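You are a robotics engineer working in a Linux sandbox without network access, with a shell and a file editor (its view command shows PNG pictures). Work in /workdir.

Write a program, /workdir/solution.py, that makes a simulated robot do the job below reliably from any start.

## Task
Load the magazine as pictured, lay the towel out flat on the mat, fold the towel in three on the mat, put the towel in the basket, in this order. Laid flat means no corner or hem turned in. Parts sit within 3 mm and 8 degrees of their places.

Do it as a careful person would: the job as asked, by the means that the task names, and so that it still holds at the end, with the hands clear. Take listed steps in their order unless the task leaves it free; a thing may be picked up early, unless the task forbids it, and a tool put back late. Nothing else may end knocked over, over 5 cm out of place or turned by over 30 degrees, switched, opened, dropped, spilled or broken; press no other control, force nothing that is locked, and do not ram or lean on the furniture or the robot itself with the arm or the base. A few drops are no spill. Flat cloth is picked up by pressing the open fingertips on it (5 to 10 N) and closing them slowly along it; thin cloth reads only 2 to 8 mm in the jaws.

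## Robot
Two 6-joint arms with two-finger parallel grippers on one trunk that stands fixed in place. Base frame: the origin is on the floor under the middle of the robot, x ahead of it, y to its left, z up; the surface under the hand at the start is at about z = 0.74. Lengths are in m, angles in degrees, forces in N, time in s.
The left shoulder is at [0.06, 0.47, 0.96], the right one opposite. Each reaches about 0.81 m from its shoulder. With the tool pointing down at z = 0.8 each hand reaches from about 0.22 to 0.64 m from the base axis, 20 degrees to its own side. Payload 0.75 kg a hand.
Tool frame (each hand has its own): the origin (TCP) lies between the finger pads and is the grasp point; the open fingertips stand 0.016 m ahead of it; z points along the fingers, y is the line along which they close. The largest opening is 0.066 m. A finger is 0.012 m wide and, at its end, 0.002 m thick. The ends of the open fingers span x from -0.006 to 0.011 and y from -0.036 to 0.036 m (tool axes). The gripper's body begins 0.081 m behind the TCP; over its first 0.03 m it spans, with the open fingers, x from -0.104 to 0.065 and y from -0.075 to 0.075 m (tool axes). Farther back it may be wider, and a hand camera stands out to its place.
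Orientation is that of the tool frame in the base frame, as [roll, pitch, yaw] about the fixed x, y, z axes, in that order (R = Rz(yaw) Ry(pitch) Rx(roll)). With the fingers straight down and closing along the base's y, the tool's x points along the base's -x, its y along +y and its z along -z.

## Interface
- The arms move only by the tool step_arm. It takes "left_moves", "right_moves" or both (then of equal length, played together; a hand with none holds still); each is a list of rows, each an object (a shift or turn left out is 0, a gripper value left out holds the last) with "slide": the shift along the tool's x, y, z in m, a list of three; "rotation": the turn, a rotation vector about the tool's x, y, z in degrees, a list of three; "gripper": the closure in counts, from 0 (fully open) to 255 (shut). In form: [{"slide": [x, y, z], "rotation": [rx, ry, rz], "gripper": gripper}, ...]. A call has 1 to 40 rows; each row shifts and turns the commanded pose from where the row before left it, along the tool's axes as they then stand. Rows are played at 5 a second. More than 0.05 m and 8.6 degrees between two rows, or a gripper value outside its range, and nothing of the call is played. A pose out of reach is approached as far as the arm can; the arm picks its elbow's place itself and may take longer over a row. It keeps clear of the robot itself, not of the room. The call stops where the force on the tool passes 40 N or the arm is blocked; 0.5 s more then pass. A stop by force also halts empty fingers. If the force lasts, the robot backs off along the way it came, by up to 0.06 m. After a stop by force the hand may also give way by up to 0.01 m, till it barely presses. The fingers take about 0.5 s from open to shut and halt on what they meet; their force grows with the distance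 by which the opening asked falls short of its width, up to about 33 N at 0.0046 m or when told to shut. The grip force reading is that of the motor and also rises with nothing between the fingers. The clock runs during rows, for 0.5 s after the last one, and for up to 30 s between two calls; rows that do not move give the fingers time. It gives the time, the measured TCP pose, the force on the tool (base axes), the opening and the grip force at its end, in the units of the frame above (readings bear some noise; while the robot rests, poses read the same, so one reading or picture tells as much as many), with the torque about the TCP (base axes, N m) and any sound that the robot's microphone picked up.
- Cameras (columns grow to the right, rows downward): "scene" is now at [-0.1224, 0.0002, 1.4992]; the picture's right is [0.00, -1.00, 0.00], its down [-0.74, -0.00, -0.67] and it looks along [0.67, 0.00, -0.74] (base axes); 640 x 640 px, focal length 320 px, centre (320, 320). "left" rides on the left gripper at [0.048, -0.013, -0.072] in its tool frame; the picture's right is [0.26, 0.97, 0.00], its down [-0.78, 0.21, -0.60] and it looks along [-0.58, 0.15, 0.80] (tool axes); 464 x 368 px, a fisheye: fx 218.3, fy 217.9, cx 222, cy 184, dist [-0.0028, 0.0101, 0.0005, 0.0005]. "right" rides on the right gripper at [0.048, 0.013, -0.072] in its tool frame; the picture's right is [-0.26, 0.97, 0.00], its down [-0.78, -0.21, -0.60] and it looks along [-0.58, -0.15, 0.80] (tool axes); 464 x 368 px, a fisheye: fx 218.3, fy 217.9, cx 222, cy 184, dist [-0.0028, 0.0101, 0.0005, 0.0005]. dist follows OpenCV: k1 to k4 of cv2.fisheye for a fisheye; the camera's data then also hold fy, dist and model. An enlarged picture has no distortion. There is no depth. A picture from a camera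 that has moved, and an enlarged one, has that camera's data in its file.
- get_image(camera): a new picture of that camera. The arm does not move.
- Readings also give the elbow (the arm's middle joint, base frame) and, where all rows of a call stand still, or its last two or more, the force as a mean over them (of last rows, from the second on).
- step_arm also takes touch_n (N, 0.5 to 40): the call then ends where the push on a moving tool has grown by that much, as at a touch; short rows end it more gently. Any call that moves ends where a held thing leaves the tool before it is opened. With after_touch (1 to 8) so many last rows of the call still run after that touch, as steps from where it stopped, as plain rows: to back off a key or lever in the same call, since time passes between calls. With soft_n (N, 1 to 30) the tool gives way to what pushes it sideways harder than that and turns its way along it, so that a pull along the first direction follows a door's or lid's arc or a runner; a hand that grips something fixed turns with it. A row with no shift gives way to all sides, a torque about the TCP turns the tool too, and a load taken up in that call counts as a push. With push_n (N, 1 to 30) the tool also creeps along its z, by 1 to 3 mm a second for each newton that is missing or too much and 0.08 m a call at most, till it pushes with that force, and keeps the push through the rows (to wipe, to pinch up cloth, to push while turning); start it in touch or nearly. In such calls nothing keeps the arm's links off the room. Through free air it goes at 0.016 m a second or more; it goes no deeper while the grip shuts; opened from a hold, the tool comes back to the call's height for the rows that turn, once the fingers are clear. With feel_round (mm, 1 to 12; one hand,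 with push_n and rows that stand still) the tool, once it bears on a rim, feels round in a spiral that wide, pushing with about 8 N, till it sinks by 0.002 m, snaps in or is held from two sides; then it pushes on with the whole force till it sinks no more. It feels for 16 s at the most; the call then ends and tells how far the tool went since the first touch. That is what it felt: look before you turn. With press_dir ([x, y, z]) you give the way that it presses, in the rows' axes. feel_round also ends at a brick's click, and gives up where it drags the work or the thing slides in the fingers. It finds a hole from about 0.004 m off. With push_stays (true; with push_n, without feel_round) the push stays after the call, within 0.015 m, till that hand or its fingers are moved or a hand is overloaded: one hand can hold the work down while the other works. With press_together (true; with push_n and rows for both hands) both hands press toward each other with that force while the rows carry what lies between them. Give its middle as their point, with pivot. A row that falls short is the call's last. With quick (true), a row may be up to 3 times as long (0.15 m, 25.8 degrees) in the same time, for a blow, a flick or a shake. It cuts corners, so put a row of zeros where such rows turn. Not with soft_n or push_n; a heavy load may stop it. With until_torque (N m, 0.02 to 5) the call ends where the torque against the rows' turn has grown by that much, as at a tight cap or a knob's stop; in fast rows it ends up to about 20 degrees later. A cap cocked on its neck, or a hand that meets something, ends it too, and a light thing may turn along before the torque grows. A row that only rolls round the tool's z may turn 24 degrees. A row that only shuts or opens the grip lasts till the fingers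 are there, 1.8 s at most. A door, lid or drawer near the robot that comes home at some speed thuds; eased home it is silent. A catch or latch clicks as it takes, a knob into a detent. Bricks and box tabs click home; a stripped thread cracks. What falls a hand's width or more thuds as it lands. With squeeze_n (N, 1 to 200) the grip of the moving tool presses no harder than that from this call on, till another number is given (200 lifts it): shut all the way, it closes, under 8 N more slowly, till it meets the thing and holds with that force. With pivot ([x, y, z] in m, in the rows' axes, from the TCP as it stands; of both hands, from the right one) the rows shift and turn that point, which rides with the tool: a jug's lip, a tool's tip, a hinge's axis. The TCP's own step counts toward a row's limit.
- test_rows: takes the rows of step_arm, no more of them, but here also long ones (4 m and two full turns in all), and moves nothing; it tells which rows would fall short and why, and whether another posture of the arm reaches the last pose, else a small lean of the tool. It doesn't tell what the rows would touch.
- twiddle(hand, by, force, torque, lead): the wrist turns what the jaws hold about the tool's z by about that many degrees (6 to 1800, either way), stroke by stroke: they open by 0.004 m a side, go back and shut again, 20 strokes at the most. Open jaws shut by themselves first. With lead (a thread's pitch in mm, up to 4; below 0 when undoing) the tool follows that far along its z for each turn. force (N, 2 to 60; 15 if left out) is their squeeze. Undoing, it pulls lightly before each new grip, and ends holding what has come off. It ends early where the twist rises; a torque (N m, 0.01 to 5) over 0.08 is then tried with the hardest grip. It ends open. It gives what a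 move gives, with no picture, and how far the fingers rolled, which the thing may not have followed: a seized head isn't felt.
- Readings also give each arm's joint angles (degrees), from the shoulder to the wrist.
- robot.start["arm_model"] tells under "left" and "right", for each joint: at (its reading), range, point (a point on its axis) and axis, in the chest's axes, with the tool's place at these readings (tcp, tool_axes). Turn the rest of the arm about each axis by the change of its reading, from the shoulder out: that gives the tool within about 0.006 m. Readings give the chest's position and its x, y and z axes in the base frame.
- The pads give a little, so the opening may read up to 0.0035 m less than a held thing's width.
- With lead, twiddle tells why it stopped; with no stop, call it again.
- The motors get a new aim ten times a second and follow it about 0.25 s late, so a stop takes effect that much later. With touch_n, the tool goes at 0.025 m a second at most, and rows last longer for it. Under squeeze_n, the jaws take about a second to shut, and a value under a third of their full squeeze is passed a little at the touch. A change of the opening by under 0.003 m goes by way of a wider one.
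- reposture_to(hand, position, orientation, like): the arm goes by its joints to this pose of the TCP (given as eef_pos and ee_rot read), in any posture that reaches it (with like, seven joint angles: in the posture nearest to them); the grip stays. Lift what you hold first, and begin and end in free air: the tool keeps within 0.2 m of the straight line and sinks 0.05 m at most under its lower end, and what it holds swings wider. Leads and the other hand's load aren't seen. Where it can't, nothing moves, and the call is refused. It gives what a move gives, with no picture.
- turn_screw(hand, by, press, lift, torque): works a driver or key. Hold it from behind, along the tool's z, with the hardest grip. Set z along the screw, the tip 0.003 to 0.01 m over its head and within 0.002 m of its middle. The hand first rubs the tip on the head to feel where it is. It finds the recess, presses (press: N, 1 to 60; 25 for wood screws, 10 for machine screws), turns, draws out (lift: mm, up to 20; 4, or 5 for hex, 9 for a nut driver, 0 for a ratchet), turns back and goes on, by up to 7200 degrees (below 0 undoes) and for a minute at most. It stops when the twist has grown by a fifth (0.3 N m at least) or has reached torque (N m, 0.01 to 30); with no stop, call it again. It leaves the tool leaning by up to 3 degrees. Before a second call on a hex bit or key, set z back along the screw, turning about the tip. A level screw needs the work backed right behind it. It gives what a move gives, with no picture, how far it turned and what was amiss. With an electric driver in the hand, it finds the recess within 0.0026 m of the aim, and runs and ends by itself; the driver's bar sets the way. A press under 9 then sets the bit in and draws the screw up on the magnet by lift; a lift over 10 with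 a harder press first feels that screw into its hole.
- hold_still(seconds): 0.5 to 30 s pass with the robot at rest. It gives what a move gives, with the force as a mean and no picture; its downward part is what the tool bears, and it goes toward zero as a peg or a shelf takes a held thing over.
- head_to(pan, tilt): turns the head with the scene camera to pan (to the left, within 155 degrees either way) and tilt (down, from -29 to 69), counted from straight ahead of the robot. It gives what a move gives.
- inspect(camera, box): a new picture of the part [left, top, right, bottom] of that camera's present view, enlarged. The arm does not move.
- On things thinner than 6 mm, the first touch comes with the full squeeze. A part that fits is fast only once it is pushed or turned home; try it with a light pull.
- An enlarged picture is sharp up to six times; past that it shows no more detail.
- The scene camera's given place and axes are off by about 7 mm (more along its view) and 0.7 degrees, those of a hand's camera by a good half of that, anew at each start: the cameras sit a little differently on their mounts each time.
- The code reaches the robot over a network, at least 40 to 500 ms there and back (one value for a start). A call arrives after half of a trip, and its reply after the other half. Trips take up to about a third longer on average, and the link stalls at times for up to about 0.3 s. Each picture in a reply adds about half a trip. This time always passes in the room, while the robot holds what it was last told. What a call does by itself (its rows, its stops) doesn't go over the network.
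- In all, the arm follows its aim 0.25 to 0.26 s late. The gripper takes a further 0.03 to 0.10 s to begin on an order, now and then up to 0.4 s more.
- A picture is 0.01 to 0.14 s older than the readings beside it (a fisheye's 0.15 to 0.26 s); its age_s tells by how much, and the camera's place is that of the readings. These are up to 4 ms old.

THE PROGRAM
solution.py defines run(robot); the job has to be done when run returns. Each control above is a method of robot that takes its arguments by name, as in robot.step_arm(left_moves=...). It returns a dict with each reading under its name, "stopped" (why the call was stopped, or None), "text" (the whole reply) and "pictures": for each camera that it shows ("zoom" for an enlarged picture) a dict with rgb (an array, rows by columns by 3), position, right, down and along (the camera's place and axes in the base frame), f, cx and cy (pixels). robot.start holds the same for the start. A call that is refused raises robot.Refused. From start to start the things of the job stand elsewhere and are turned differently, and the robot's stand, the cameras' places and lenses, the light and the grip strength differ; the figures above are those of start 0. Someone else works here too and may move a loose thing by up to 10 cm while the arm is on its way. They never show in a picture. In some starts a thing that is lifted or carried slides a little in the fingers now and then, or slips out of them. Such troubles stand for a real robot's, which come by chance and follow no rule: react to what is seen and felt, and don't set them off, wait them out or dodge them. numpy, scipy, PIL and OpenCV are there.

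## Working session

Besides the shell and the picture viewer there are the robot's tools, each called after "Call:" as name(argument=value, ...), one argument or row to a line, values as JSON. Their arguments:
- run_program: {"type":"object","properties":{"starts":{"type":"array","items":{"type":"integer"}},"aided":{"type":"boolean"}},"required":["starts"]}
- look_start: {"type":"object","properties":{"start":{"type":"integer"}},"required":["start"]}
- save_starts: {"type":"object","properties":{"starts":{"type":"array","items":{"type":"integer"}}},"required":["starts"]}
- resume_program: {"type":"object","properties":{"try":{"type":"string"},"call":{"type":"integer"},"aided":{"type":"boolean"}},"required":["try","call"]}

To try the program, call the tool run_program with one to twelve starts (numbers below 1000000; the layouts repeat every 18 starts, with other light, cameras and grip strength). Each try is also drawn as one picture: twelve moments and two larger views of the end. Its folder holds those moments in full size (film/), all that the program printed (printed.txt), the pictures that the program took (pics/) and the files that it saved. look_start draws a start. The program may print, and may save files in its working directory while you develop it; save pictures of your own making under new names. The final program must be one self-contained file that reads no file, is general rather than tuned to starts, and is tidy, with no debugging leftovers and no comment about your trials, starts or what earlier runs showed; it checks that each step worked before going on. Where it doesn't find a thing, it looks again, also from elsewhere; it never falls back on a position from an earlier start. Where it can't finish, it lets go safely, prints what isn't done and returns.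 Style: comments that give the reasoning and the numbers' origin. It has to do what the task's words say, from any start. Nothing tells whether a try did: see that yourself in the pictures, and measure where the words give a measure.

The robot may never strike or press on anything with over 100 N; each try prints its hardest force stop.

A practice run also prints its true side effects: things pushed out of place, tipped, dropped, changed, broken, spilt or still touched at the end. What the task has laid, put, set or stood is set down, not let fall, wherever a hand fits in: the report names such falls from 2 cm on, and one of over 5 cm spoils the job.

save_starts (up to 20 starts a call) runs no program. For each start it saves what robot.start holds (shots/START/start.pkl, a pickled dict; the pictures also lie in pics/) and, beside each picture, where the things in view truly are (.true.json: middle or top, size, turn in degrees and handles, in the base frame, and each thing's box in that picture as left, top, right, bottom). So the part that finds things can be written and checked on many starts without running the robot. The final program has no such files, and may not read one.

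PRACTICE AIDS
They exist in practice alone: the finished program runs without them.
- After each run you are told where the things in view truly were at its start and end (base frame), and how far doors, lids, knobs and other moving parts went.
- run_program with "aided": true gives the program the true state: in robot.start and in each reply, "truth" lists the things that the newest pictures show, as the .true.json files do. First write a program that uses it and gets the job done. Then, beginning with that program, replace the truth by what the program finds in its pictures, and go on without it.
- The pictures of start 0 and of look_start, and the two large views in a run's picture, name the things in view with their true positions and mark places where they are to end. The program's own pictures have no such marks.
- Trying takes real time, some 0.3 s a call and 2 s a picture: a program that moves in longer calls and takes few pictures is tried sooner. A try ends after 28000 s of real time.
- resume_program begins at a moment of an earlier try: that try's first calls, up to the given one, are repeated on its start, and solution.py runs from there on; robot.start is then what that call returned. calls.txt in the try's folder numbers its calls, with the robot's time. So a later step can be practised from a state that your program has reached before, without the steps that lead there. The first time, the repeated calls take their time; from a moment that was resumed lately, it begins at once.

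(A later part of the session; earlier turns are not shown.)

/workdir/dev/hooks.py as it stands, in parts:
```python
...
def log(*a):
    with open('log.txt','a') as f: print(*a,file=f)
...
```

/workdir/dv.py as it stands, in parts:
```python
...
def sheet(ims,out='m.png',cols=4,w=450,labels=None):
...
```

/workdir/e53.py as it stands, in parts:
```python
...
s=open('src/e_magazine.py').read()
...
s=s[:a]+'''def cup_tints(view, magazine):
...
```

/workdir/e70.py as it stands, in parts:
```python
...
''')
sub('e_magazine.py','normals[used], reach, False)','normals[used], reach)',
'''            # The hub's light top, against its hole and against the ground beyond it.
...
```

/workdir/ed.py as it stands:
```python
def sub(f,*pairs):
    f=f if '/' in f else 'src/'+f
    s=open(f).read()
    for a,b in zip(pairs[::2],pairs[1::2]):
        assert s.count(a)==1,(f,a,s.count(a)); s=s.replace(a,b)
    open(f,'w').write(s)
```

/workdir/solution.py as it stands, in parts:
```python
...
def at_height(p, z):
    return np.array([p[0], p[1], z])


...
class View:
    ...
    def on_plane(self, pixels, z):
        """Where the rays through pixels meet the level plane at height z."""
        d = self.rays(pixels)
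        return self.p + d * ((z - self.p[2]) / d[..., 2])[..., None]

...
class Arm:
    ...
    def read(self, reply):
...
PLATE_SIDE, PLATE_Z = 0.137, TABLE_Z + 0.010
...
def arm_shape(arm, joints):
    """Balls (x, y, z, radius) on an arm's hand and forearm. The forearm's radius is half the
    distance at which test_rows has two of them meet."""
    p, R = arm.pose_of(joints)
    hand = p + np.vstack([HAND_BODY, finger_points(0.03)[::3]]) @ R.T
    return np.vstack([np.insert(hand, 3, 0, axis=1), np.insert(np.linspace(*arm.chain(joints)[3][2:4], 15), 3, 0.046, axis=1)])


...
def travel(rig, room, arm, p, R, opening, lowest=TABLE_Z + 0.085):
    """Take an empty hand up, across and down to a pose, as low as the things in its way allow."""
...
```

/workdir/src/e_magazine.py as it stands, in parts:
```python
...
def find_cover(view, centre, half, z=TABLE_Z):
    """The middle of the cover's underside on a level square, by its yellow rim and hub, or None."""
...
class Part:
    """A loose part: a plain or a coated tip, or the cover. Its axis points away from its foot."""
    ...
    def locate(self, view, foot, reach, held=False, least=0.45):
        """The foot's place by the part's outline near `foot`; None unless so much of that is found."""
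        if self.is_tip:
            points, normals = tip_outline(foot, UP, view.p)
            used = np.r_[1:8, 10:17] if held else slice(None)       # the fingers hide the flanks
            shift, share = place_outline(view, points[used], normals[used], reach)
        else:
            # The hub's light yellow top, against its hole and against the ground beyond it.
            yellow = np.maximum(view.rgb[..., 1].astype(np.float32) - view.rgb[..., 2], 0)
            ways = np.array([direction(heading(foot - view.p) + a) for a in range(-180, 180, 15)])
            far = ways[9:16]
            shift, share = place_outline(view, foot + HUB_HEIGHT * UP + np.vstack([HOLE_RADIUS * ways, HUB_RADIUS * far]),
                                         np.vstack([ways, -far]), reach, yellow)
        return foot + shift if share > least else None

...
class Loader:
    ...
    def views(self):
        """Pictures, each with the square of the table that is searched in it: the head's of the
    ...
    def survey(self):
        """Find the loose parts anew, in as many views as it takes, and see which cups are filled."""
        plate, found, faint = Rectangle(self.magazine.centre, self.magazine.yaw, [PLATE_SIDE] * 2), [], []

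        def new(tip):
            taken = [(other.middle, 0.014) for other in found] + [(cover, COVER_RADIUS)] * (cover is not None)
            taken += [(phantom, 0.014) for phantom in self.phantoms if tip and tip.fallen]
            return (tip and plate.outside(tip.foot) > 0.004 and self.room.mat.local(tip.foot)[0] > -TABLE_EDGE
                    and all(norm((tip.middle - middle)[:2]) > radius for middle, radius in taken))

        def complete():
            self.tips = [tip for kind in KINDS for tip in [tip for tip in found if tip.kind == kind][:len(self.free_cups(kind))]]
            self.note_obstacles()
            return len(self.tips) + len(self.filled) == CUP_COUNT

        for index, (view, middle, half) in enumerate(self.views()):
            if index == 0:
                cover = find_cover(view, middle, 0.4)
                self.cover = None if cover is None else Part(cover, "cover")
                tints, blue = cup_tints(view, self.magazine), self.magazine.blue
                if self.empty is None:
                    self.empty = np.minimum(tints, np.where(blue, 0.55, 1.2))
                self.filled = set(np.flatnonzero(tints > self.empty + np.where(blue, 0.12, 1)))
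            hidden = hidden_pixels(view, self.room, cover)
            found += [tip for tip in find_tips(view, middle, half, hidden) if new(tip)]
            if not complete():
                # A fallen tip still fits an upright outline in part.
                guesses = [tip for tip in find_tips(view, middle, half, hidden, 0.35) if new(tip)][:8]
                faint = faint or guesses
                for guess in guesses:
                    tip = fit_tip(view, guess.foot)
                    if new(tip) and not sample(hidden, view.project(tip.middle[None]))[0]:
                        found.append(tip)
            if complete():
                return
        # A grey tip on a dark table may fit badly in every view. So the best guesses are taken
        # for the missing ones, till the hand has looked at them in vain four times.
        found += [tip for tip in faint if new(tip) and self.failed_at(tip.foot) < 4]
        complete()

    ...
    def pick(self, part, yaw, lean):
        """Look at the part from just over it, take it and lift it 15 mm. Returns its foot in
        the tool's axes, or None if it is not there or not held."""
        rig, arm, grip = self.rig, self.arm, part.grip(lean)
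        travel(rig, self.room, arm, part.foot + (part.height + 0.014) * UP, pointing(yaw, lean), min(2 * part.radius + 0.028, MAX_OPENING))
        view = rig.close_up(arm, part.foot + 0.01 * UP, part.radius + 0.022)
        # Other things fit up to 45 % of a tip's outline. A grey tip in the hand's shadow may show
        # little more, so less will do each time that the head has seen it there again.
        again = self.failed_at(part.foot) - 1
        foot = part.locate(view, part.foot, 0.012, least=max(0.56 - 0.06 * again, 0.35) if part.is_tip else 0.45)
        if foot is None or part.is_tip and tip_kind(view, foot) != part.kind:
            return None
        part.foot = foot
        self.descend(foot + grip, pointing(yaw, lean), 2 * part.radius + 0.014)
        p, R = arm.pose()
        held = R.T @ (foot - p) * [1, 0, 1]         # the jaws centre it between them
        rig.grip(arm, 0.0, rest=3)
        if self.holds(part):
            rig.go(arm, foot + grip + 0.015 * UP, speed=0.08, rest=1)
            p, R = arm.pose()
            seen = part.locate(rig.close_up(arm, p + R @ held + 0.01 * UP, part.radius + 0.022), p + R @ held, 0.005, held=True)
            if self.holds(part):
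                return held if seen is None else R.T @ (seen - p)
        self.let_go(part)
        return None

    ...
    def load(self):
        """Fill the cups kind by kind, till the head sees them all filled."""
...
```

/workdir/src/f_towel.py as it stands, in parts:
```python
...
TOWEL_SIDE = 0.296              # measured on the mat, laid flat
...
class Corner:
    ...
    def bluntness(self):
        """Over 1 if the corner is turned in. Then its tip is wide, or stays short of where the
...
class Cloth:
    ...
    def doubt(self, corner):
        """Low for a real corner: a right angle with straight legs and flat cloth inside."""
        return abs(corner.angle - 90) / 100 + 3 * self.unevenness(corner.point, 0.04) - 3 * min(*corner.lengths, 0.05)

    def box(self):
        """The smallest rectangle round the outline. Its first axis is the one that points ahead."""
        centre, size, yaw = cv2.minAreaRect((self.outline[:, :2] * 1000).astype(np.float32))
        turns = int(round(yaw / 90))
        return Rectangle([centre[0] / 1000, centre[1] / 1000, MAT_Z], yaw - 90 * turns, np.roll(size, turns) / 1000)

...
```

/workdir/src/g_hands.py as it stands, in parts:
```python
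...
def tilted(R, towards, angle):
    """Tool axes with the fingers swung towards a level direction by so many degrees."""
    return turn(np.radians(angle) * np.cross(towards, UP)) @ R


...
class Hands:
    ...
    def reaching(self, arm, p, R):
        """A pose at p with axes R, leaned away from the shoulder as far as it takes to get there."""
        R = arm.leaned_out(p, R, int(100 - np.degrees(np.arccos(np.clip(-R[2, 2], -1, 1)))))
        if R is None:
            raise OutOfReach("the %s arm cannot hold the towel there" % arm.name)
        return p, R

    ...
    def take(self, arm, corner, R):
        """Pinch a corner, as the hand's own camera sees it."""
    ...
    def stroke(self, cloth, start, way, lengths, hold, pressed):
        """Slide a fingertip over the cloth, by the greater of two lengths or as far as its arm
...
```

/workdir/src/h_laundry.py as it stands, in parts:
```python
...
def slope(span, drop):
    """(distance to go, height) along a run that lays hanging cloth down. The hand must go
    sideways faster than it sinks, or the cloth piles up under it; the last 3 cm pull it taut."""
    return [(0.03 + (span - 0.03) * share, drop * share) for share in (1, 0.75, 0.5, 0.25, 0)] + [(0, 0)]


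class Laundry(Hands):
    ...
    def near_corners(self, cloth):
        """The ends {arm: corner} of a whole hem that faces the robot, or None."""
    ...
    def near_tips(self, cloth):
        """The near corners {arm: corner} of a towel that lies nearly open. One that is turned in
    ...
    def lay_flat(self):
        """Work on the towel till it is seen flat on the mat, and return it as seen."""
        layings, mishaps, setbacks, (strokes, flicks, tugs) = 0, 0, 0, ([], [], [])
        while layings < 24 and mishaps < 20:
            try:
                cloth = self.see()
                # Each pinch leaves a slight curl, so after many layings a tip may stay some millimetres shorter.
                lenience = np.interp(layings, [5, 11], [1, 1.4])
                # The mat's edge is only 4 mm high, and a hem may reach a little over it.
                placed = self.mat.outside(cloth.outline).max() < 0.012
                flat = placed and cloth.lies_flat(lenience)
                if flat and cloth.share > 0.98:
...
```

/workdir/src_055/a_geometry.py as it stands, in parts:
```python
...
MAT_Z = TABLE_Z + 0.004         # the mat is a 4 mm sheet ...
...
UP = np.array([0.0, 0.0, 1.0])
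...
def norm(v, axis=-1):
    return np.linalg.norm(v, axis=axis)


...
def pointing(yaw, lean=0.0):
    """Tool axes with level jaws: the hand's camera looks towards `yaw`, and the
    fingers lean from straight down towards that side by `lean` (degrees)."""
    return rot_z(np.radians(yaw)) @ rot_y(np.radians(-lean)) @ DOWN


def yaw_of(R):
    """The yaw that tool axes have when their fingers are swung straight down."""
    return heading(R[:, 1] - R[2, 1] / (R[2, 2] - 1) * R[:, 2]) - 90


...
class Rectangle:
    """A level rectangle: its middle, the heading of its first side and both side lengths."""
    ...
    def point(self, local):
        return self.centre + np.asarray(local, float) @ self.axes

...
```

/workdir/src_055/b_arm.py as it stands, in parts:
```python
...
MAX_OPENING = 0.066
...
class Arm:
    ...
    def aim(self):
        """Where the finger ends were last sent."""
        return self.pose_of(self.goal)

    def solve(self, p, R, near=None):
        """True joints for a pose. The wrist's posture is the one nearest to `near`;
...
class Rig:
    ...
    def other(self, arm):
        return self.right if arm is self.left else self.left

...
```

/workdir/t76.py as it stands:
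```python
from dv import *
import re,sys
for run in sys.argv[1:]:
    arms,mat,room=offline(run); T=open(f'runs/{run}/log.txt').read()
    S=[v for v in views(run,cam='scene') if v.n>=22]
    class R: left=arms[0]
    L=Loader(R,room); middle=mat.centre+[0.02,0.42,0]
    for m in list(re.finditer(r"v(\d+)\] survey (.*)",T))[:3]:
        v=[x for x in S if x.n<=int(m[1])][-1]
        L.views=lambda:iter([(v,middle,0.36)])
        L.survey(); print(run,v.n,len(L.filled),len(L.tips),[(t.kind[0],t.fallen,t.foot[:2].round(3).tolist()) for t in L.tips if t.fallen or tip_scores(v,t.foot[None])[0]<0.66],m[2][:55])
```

```bash
cd /workdir && python3 - <<'E'
from ed import sub
sub('e_magazine.py','np.maximum(view.rgb[..., 1].astype(np.float32) - view.rgb[..., 2], 0)','np.maximum(view.rgb[..., 1] - 0.5 * view.rgb[..., 2], 0)',
'''        # little more, so less will do each time that the head has seen it there again.
''','''        # little more, so less will do each time that the head has seen it there again.
        # Nothing else is as yellow as the hub, so a quarter of its outline is enough.
''','if part.is_tip else 0.45)','if part.is_tip else 0.25)')
E
./mkwhole.sh; python3 - <<'E'
from dv import *
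for n in (56,59,62,65):
    v=load(f'runs/055_start37/v{n:03d}.pkl'); g=np.array([0.5342, 0.3971, 0.74]); print(Part(g,'cover').locate(v,g,0.012,least=0.25))
for n in (26,28,30,32):
    v=load(f'runs/055_start37/v{n:03d}.pkl'); p,R=v.p,v.R; g=at_height(v.on_plane(np.array([[v.rgb.shape[1]/2,v.rgb.shape[0]/2]]),0.76)[0],0.74); print(Part(g,'cover').locate(v,g,0.012,least=0.25))
E
cat src/*.py > solution.py; python3 -c "import ast;ast.parse(open('solution.py').read())"; python3 -m pyflakes solution.py 2>&1 | head; sed -n 1,45p solution.py; awk 'length>140' solution.py | wc -l; grep -n "print(" solution.py | cut -c1-150
```

```text
undefined STATE 2589
[0.5337 0.3967 0.74  ]
[0.5337 0.3968 0.74  ]
[0.5334 0.3965 0.74  ]
[0.534 0.397 0.74 ]
[0.4104 0.2116 0.74  ]
None
None
None
python3.13: No module named pyflakes
import re

import cv2
import numpy as np
from scipy import ndimage
from scipy.optimize import least_squares
from scipy.spatial.distance import cdist
from scipy.spatial.transform import Rotation

# ----------------------------------------------------------------------------
# Geometry and cameras
# ----------------------------------------------------------------------------

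TABLE_Z = 0.740                 # the task gives the working surface's height
MAT_Z = TABLE_Z + 0.004         # the mat is a 4 mm sheet ...
MAT_SIDE = 0.36                 # ... and square, which makes it the calibration target
UP = np.array([0.0, 0.0, 1.0])
DOWN = np.diag([-1.0, 1.0, -1.0])   # fingers straight down, closing along the base's y


class Trouble(Exception):
    """A step could not be done or did not work."""


class OutOfReach(Trouble):
    """The arm has no posture for a pose."""


def norm(v, axis=-1):
    return np.linalg.norm(v, axis=axis)


def unit(v):
    v = np.asarray(v, float)
    return v / np.maximum(norm(v), 1e-12)[..., None]


def at_height(p, z):
    return np.array([p[0], p[1], z])


def raised(pose, height):
    return pose[0] + height * UP, pose[1]


8
1571:                print("Trying again, as %s." % trouble)
1584:                print("Trying again, as %s." % trouble)
2041:        print("Trying again, as %s." % trouble)
2045:            print("Letting go where the hands are, as %s." % further)
2535:        print("Giving up, as %s." % reason)
2545:        print("Giving up, as %s." % reason)
2555:    print("Not done: %s." % "; ".join(missing) if missing else "All four steps are done.")
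```

```bash
cd /workdir && python3 - <<'E'
from ed import sub
sub('e_magazine.py','''        # Nothing else is as yellow as the hub, so a quarter of its outline is enough.
''','''        # Once the tips are in, nothing on the table is like the hub, and little of it is enough.
''','if part.is_tip else 0.25)','if part.is_tip else 0.3)')
E
cat > t77.py <<'E'
from dv import *
import re,sys
I=[];L=[]
for lg in sorted(glob.glob('runs/055_start*/log.txt')):
    run=lg.split('/')[1]; T=open(lg).read(); m=re.findall(r'v(\d+)\] STEP fold',T); s=re.findall(r'v(\d+)\] STEP stow',T)
    if not s: continue
    V=views(run,cam='scene'); last=V[-1]
    fold=[v for v in V if v.n<=int(s[-1]) and 'look_over' in v.who][-1]
    for v in (load(f'runs/{run}/v{int(m[-1]):03d}.pkl'),fold,last): I.append(v.rgb); L.append(run[4:]+' v%d'%v.n)
sheet(I,cols=6,w=320,labels=L)
E
python3 t77.py; ls runs/055_start66 | grep -v pkl; ls runs/055_start66/film; ls runs/055_start66/pics | tail -4
```

```text
calls.txt
film
film.png
log.txt
pics
printed.txt
solution.py
00_0s.png
01_37s.png
02_79s.png
03_131s.png
04_180s.png
05_278s.png
06_386s.png
07_522s.png
08_563s.png
09_669s.png
10_724s.png
11_768s.png
588_scene.json
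588_scene.png
589_zoom.json
589_zoom.png
```

View /workdir/m.png

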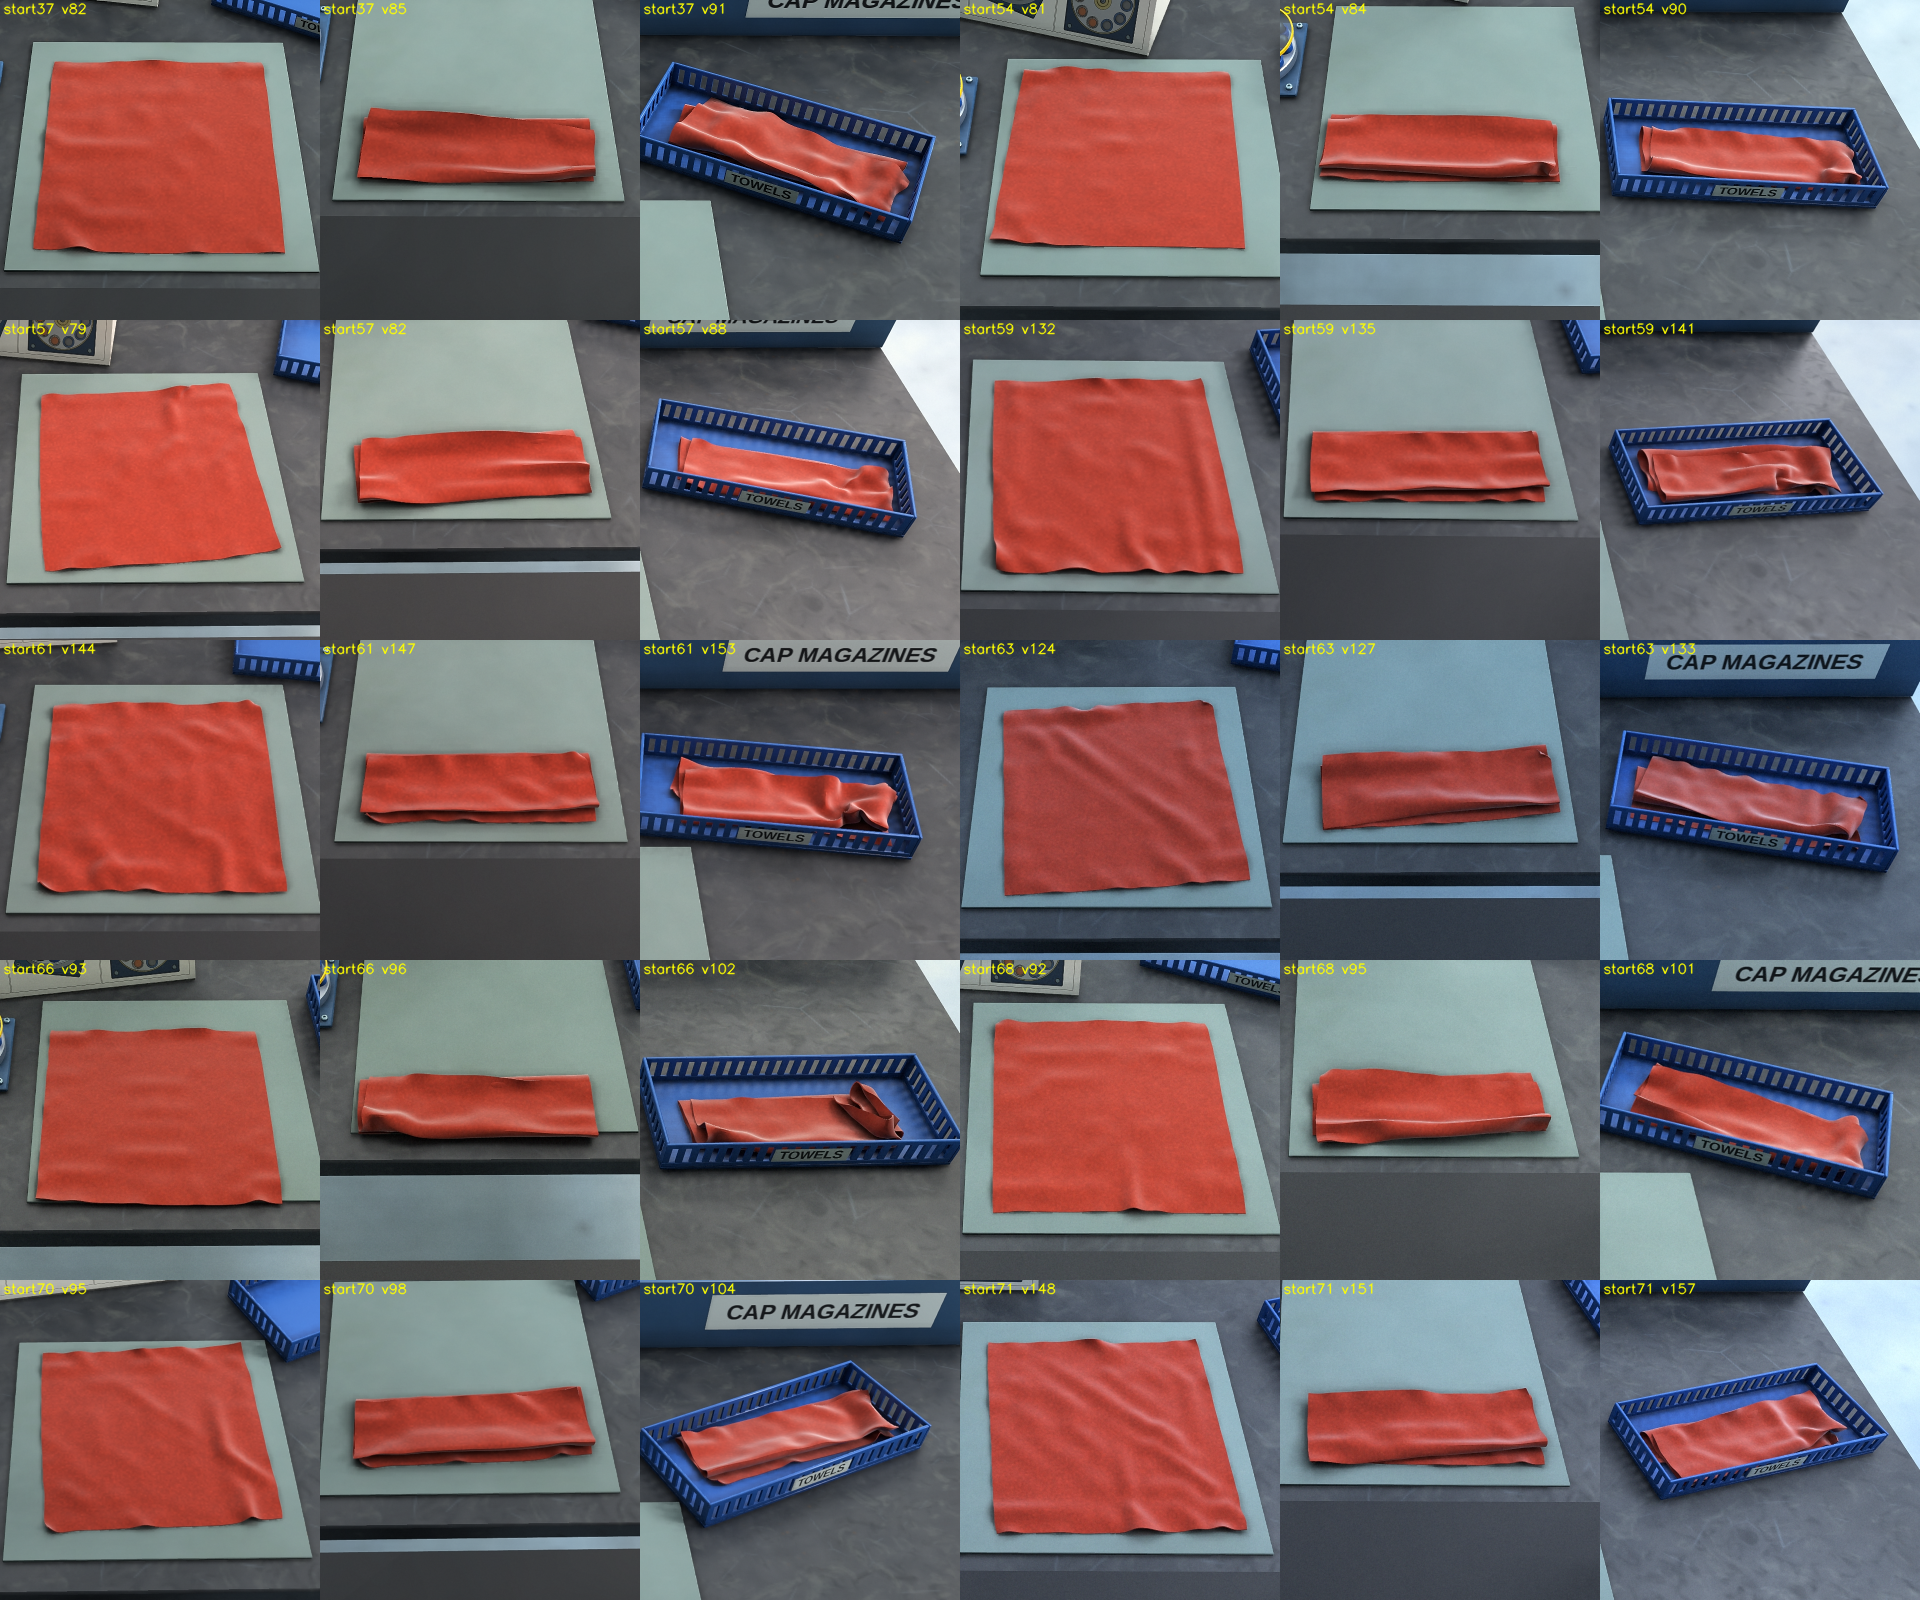

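View /workdir/runs/055_start66/film.png

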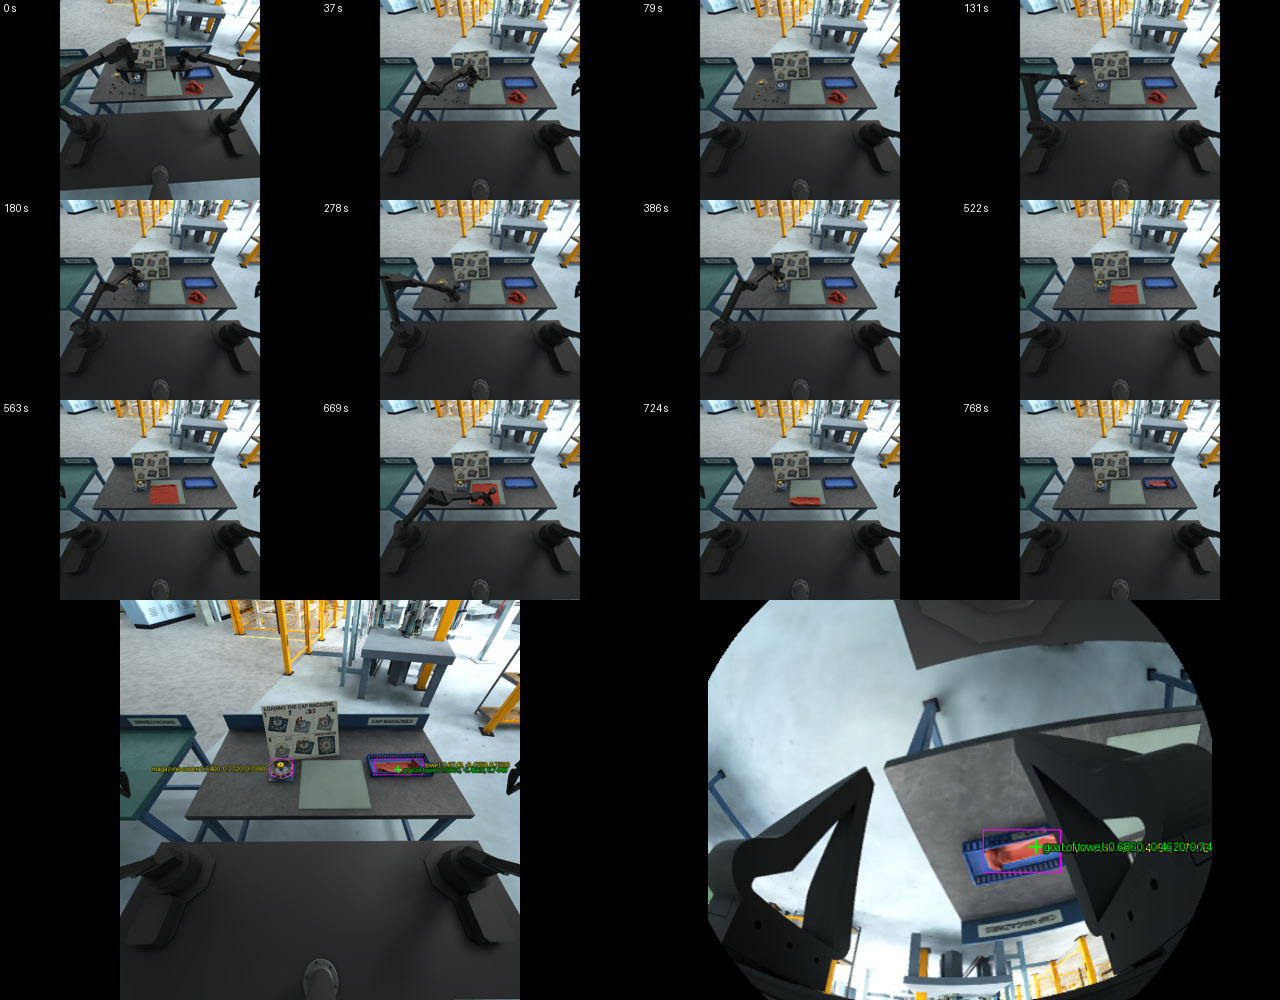

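```bash
cd /workdir && cat src/*.py > solution.py; awk 'length>135 {print FILENAME":"FNR": "$0}' src/*.py; grep -n -i "trial\|practice\|earlier run\|start [0-9]\|layout\|debug\|todo\|seen in\|so far\|tried" src/*.py | cut -c1-170; sed -n '/^class Arm/,/^class Rig/p' src/b_arm.py | grep -n '#\|"""' | cut -c1-160; grep -h '#\|"""' src/c_calibration.py | cut -c1-160
```

```text
src/b_arm.py:281:             reply = self.take(self.robot.step_arm(**{arm.name + "_moves": [line[k] for _, line in call] for k, arm in enumerate(arms)}))
src/e_magazine.py:318:         travel(rig, self.room, arm, part.foot + (part.height + 0.014) * UP, pointing(yaw, lean), min(2 * part.radius + 0.028, MAX_OPENING))
src/f_towel.py:134:         return self.share > 1 - 0.032 * lenience and sides.min() > TOWEL_SIDE - 0.022 * lenience and max(tip.bluntness() for tip in tips) < lenience
src/g_hands.py:118:         options = [(abs(tilt - lean) + abs(off) * (0.5 if slack == 90 else 1) + flip / 9, yaw + off + flip, tilt) for tilt in range(-12, 53, 4)
src/g_hands.py:121:         beside = np.vstack([arm_shape(other, joints) for joints in ([other.solve(*pose) for pose in beside] if beside else [other.goal])])
src/g_hands.py:128:                 roll, bend = np.degrees([arm.solve(p + extra * unit(p - arm.shoulder), R)[3:5] for p, R in poses for extra in (0.01, -0.01)]).T
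src/g_hands.py:230:             p = corner.point + sum((abs(leg @ R[:, 1]) * opening / 2 + margin) * leg for leg, margin in zip(corner.legs, corner.margins))
src/g_hands.py:279:         self.move({arm: next((pose for pose in poses[arm] if self.room.clearance(*pose, 0.03) > 0.002), arm.aim()) for arm in arms}, speed=0.06)
src/g_hands.py:323:         return lambda share: {arm: self.over(start + share * (end - start), axes[arm], heights[arm]) for arm, (start, end) in ways.items()}
src/h_laundry.py:43:         stages = [stage(np.array([lane, first - 0.46 + left, TABLE_Z + 0.02 + height]), 120 * height) for left, height in slope(0.46, 0.38)]
src/h_laundry.py:146:                     doubt = (cloth.doubt(first) + cloth.doubt(second)) / 2 + 1.5 * abs(norm(hem) - TOWEL_SIDE) + 0.1 * (1 - beyond @ self.ahead)
src/h_laundry.py:190:                 if self.stroke(cloth, box.point([far - flap - 0.02, station]), box.axes[0], (0.02 + (1 + past) * flap, 0.012 + 2 * flap),
src/h_laundry.py:261:                 corners = self.near_tips(cloth) if cloth.share > 0.78 else cloth.share > (0.62 if layings else 0.5) and self.near_corners(cloth)
src/h_laundry.py:296:                 poses.append(self.reaching(arm, at_height(p, MAT_Z + height), tilted(pointing(yaw_of(R), 4), ahead, roll * angle / 180)))
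src/h_laundry.py:359:         spots = box.point([[u - box.size[0] / 2, v - box.size[1] / 2] for u in np.arange(0.01, 0.035, 0.005) for v in np.arange(0.015, 0.06, 0.005)])
src/h_laundry.py:365:                   {arm: self.reaching(arm, at_height(p + 0.05 * across + 0.04 * box.axes[0], MAT_Z + 0.34), R)}, stages[0], speed=0.12, swing=True, rest=4)
src/b_arm.py:175:    """The robot, moved and seen in true coordinates."""
src/e_magazine.py:281:                    failed = sum(norm(foot - other) < 0.01 and abs(yaw - tried) < 20 for other, tried in self.failures)
src/e_magazine.py:365:        so after a catch it is tried a little more than that to each side."""
src/h_laundry.py:25:        self.tried = []             # where heaps have shown corners that were taken in vain
src/h_laundry.py:53:            corners = [c.led_by(np.cross(c.inward, UP)) for c in corners if all(norm(c.point - p) > 0.015 for p in self.tried)]
src/h_laundry.py:59:                self.tried.append(corner.point)
src/h_laundry.py:62:            self.tried = []
2:    """Kinematics of one arm, and the errors that lie between its readings and its true pose.
6:    """
10:        used = [0, 1, 3, 4, 5, 6]           # the model's third joint is a fixed dummy
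18:        # The upper arm is cranked: it leans further than the shoulder's angle says.
22:        # Stay 12 degrees short of the stretched elbow, where small errors have no answer.
24:        self.offsets = np.zeros(6)          # true minus read joint angles
25:        self.shift = np.zeros(3)            # the shoulder's error in the mat's frame
26:        self.mount = np.zeros(6)            # the camera's error on its mount (shift, turn)
27:        # The TCP's reading is about a millimetre off the place that is given for the camera
28:        # on its mount; it is brought into line with that.
33:        # From here on this is the camera in the tool's axes.
35:        self.command = self.chain(self.joints)[:2]      # the pose that the rows build on
36:        self.goal = self.joints + self.offsets          # the true joints last aimed for
37:        self.drift = np.zeros(6)            # the way each joint last moved, -1 to 1
38:        self.trim = np.zeros(6)             # what fine positioning has added to the command
44:        # The pose is read more finely than the joints: one least-squares step carries that over.
53:        """TCP, tool axes, and each joint's axis with a point on it."""
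69:        """Where the finger ends truly are."""
73:        """Where the finger ends were last sent."""
77:        """True joints for a pose. The wrist's posture is the one nearest to `near`;
78:        without it, the one with the forearm rolled least."""
95:        # A few degrees are kept free for the friction allowance; the shoulder sags towards its end.
109:        """R with the fingers leaned away from the shoulder just enough to reach p, or None.
110:        1 cm of reach is kept in hand for corrections."""
119:        """Command minus resting angle for joints that have moved the way `drift` says.
124:        """
134:        """The TCP command that brings the arm to rest at these joints."""
140:        """A hand camera's true place and axes from those that were read at `joints`."""
148:    """`count` equal rows that carry the commanded pose from `start` to `end`."""
154:        # Rounded, so that a row which is meant to stand still does.
# ----------------------------------------------------------------------------
# Calibration on the mat
# ----------------------------------------------------------------------------
WHITE = 245                     # a camera's values end at 255, less its grain
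    """Pixels of the mat's colour that hang together with the seed points, or None."""
    # In an overexposed picture the light green mat is plain white.
    # Colours are compared with the seeds' in logarithms, which cancels light and colour cast.
    """Rays to the places where the mat borders on the table, to a fraction of a pixel."""
    # The table is a darker grey; black fingers or the red towel only hide the edge.
    # Where the mat is burnt out, it is lighter than it shows.
    """Angle of each ray from each of the mat's four sides, for a camera at p, R."""
    """The camera pose that lays the seen edges on the mat's sides: (p, R, rays, their sides)."""
    for tolerance in (20, 10, 5, 2, 1, 0.5):            # pixels
    # A handful of points can be laid on a side by chance.
    """The mat in a picture of the head's camera, as a rectangle, or None."""
    # The mat is the largest patch that is both greener and lighter than the table, and plain.
    """Find the mat and correct the head's camera so that it shows a level square of the
    right size. From here on the mat defines the coordinates."""
    """Rays to the short near edge of each finger's end, seen dark against the mat, with the
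    edges' places in the tool's axes. The end is 12 mm wide and 2 mm thick (robot's data)."""
    """Fit the joints' offsets and the camera's mount to views of the mat and of the fingers."""
        # The priors are the sizes of the errors that the robot's data give.
    # Stations over the robot's half of the mat, clear of the card behind it. They spread over
    # reach, height and the turn of the wrist: x and y from the mat's middle, z, yaw, lean, roll.
            # Low over the mat, both finger ends stand out against it.
    """A pose high up at the side, where an arm hides nothing of the table from the head."""
```

```bash
cd /workdir && cat > e71.py <<'E'
from ed import sub
s=open('src/a_geometry.py').read()
open('src/a_geometry.py','w').write('''"""Load the cap magazine, lay the towel flat, fold it in three and put it in the basket.

The arms are soft and their readings are off by degrees, so the cameras and arms are first
calibrated on the mat. The left hand then sets the tips and the cover under its own camera.
The towel is hung up by its corners and laid down till the head sees it flat, then folded and
drawn into the basket. Each step is checked by sight or by feel, and repeated if it failed.
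Lengths are in m, angles in degrees (joints in rad) and forces in N.
"""

'''+s)
sub('b_arm.py','''            reply = self.take(self.robot.step_arm(**{arm.name + "_moves": [line[k] for _, line in call] for k, arm in enumerate(arms)}))
''','''            moves = {arm.name + "_moves": [line[k] for _, line in call] for k, arm in enumerate(arms)}
            reply = self.take(self.robot.step_arm(**moves))
''')
sub('e_magazine.py','''        travel(rig, self.room, arm, part.foot + (part.height + 0.014) * UP, pointing(yaw, lean), min(2 * part.radius + 0.028, MAX_OPENING))
''','''        wide = min(2 * part.radius + 0.028, MAX_OPENING)
        travel(rig, self.room, arm, part.foot + (part.height + 0.014) * UP, pointing(yaw, lean), wide)
''',
'''        plate, found, faint = Rectangle(self.magazine.centre, self.magazine.yaw, [PLATE_SIDE] * 2), [], []
''','''        plate = Rectangle(self.magazine.centre, self.magazine.yaw, [PLATE_SIDE] * 2)
        found, faint, cover = [], [], None
''',
'''            if index == 0:
                cover = find_cover(view, middle, 0.4)
                self.cover = None if cover is None else Part(cover, "cover")
''','''            if cover is None:
                cover = find_cover(view, middle, half + 0.04)
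                self.cover = None if cover is None else Part(cover, "cover")
            if index == 0:
''',
'''            if complete():
                return
        # A grey''','''            if complete() and self.cover:
                return
        # A grey''')
sub('f_towel.py','''        return self.share > 1 - 0.032 * lenience and sides.min() > TOWEL_SIDE - 0.022 * lenience and max(tip.bluntness() for tip in tips) < lenience
''','''        return (self.share > 1 - 0.032 * lenience and sides.min() > TOWEL_SIDE - 0.022 * lenience
                and max(tip.bluntness() for tip in tips) < lenience)
''')
sub('g_hands.py','''yaw + off + flip, tilt) for tilt in range(-12, 53, 4)
                   for off in''','''yaw + off + flip, tilt)
                   for tilt in range(-12, 53, 4) for off in''',
'''        beside = np.vstack([arm_shape(other, joints) for joints in ([other.solve(*pose) for pose in beside] if beside else [other.goal])])
''','''        postures = [other.solve(*pose) for pose in beside] if beside else [other.goal]
        beside = np.vstack([arm_shape(other, joints) for joints in postures])
''',
'''[3:5] for p, R in poses for extra in (0.01, -0.01)]).T''','''[3:5]
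                                         for p, R in poses for extra in (0.01, -0.01)]).T''',
'''opening / 2 + margin) * leg for leg, margin in zip''','''opening / 2 + margin) * leg
                                   for leg, margin in zip''',
'''> 0.002), arm.aim()) for arm in arms}, speed=0.06)''','''> 0.002), arm.aim())
                   for arm in arms}, speed=0.06)''',
'''heights[arm]) for arm, (start, end) in ways.items()}''','''heights[arm])
                              for arm, (start, end) in ways.items()}''')
sub('h_laundry.py','''120 * height) for left, height in slope(0.46, 0.38)]''','''120 * height)
                  for left, height in slope(0.46, 0.38)]''',
'''                    doubt = (cloth.doubt(first) + cloth.doubt(second)) / 2 + 1.5 * abs(norm(hem) - TOWEL_SIDE) + 0.1 * (1 - beyond @ self.ahead)
''','''                    doubt = (cloth.doubt(first) + cloth.doubt(second)) / 2
                    doubt += 1.5 * abs(norm(hem) - TOWEL_SIDE) + 0.1 * (1 - beyond @ self.ahead)
''',
'''                if self.stroke(cloth, box.point([far - flap - 0.02, station]), box.axes[0], (0.02 + (1 + past) * flap, 0.012 + 2 * flap),
                               box.point([near + 0.025, station]), 0.04):
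                    done.append(station)
                    return True
''','''                start, hold = box.point([far - flap - 0.02, station]), box.point([near + 0.025, station])
                done.append(station)
                if self.stroke(cloth, start, box.axes[0], (0.02 + (1 + past) * flap, 0.012 + 2 * flap), hold, 0.04):
                    return True
                done.pop()
''',
'''                corners = self.near_tips(cloth) if cloth.share > 0.78 else cloth.share > (0.62 if layings else 0.5) and self.near_corners(cloth)
''','''                corners = (self.near_tips(cloth) if cloth.share > 0.78
                           else cloth.share > (0.62 if layings else 0.5) and self.near_corners(cloth))
''',
'''                poses.append(self.reaching(arm, at_height(p, MAT_Z + height), tilted(pointing(yaw_of(R), 4), ahead, roll * angle / 180)))
''','''                rolled = tilted(pointing(yaw_of(R), 4), ahead, roll * angle / 180)
                poses.append(self.reaching(arm, at_height(p, MAT_Z + height), rolled))
''',
'''v - box.size[1] / 2] for u in''','''v - box.size[1] / 2]
                           for u in''',
'''MAT_Z + 0.34), R)}, stages[0], speed''','''MAT_Z + 0.34), R)},
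                  stages[0], speed''',
'while layings < 24 and','while layings < 18 and')
E
python3 e71.py; ./mkwhole.sh; python3 t76.py 055_start69 055_start66 2>&1 | cut -c1-150; ./mk.sh 500 | sed 's/open.*stow [0-9/]*//' | grep -v '\[\]$'; cat src/*.py > solution.py; python3 - <<'E'
import ast,builtins,symtable
src=open('/workdir/solution.py').read(); t=symtable.symtable(src,'s','exec'); G={s.get_name() for s in t.get_symbols() if s.is_assigned() or s.is_imported() or s.is_namespace()}
used=set()
def walk(x):
    for s in x.get_symbols():
        if s.is_referenced() and (s.is_global() or x is t):
            used.add(s.get_name())
            if s.get_name() not in G and not hasattr(builtins,s.get_name()): print('undefined',s.get_name(),x.get_name())
    for c in x.get_children(): walk(c)
walk(t); print('unused',G-used)
import re
for m in set(re.findall(r'    def (\w+)\(self',src)):
    if not re.search(r'\.%s\b'%m,src) and not m.startswith('__'): print('unused method',m)
E
wc -l solution.py
```

```text
undefined STATE 2615
055_start69 23 0 10 [('c', True, [0.344, 0.534])] (['p', 'p', 'p', 'p', 'p', 'c', 'c', 'c', 'c', 'c_'], [
055_start69 37 2 8 [('c', False, [0.351, 0.54])] (['p', 'p', 'p', 'c', 'c', 'c', 'c', 'c_'], [0, 1], arr
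055_start69 62 9 1 [('c', False, [0.351, 0.54])] (['c_'], [0, 1, 2, 3, 4, 6, 7, 8, 9], array([0.5478, 0.
055_start66 23 0 10 [] (['p', 'p', 'p', 'p', 'p', 'c', 'c', 'c', 'c', 'c'], []
055_start66 68 10 0 [] ([], [0, 1, 2, 3, 4, 5, 6, 7, 8, 9], array([0.7135, 0.4
12 [ 0.57  -0.075] [-0.028  0.022]  ['no turn -0.12']
unused {'run'}
2581 solution.py
```

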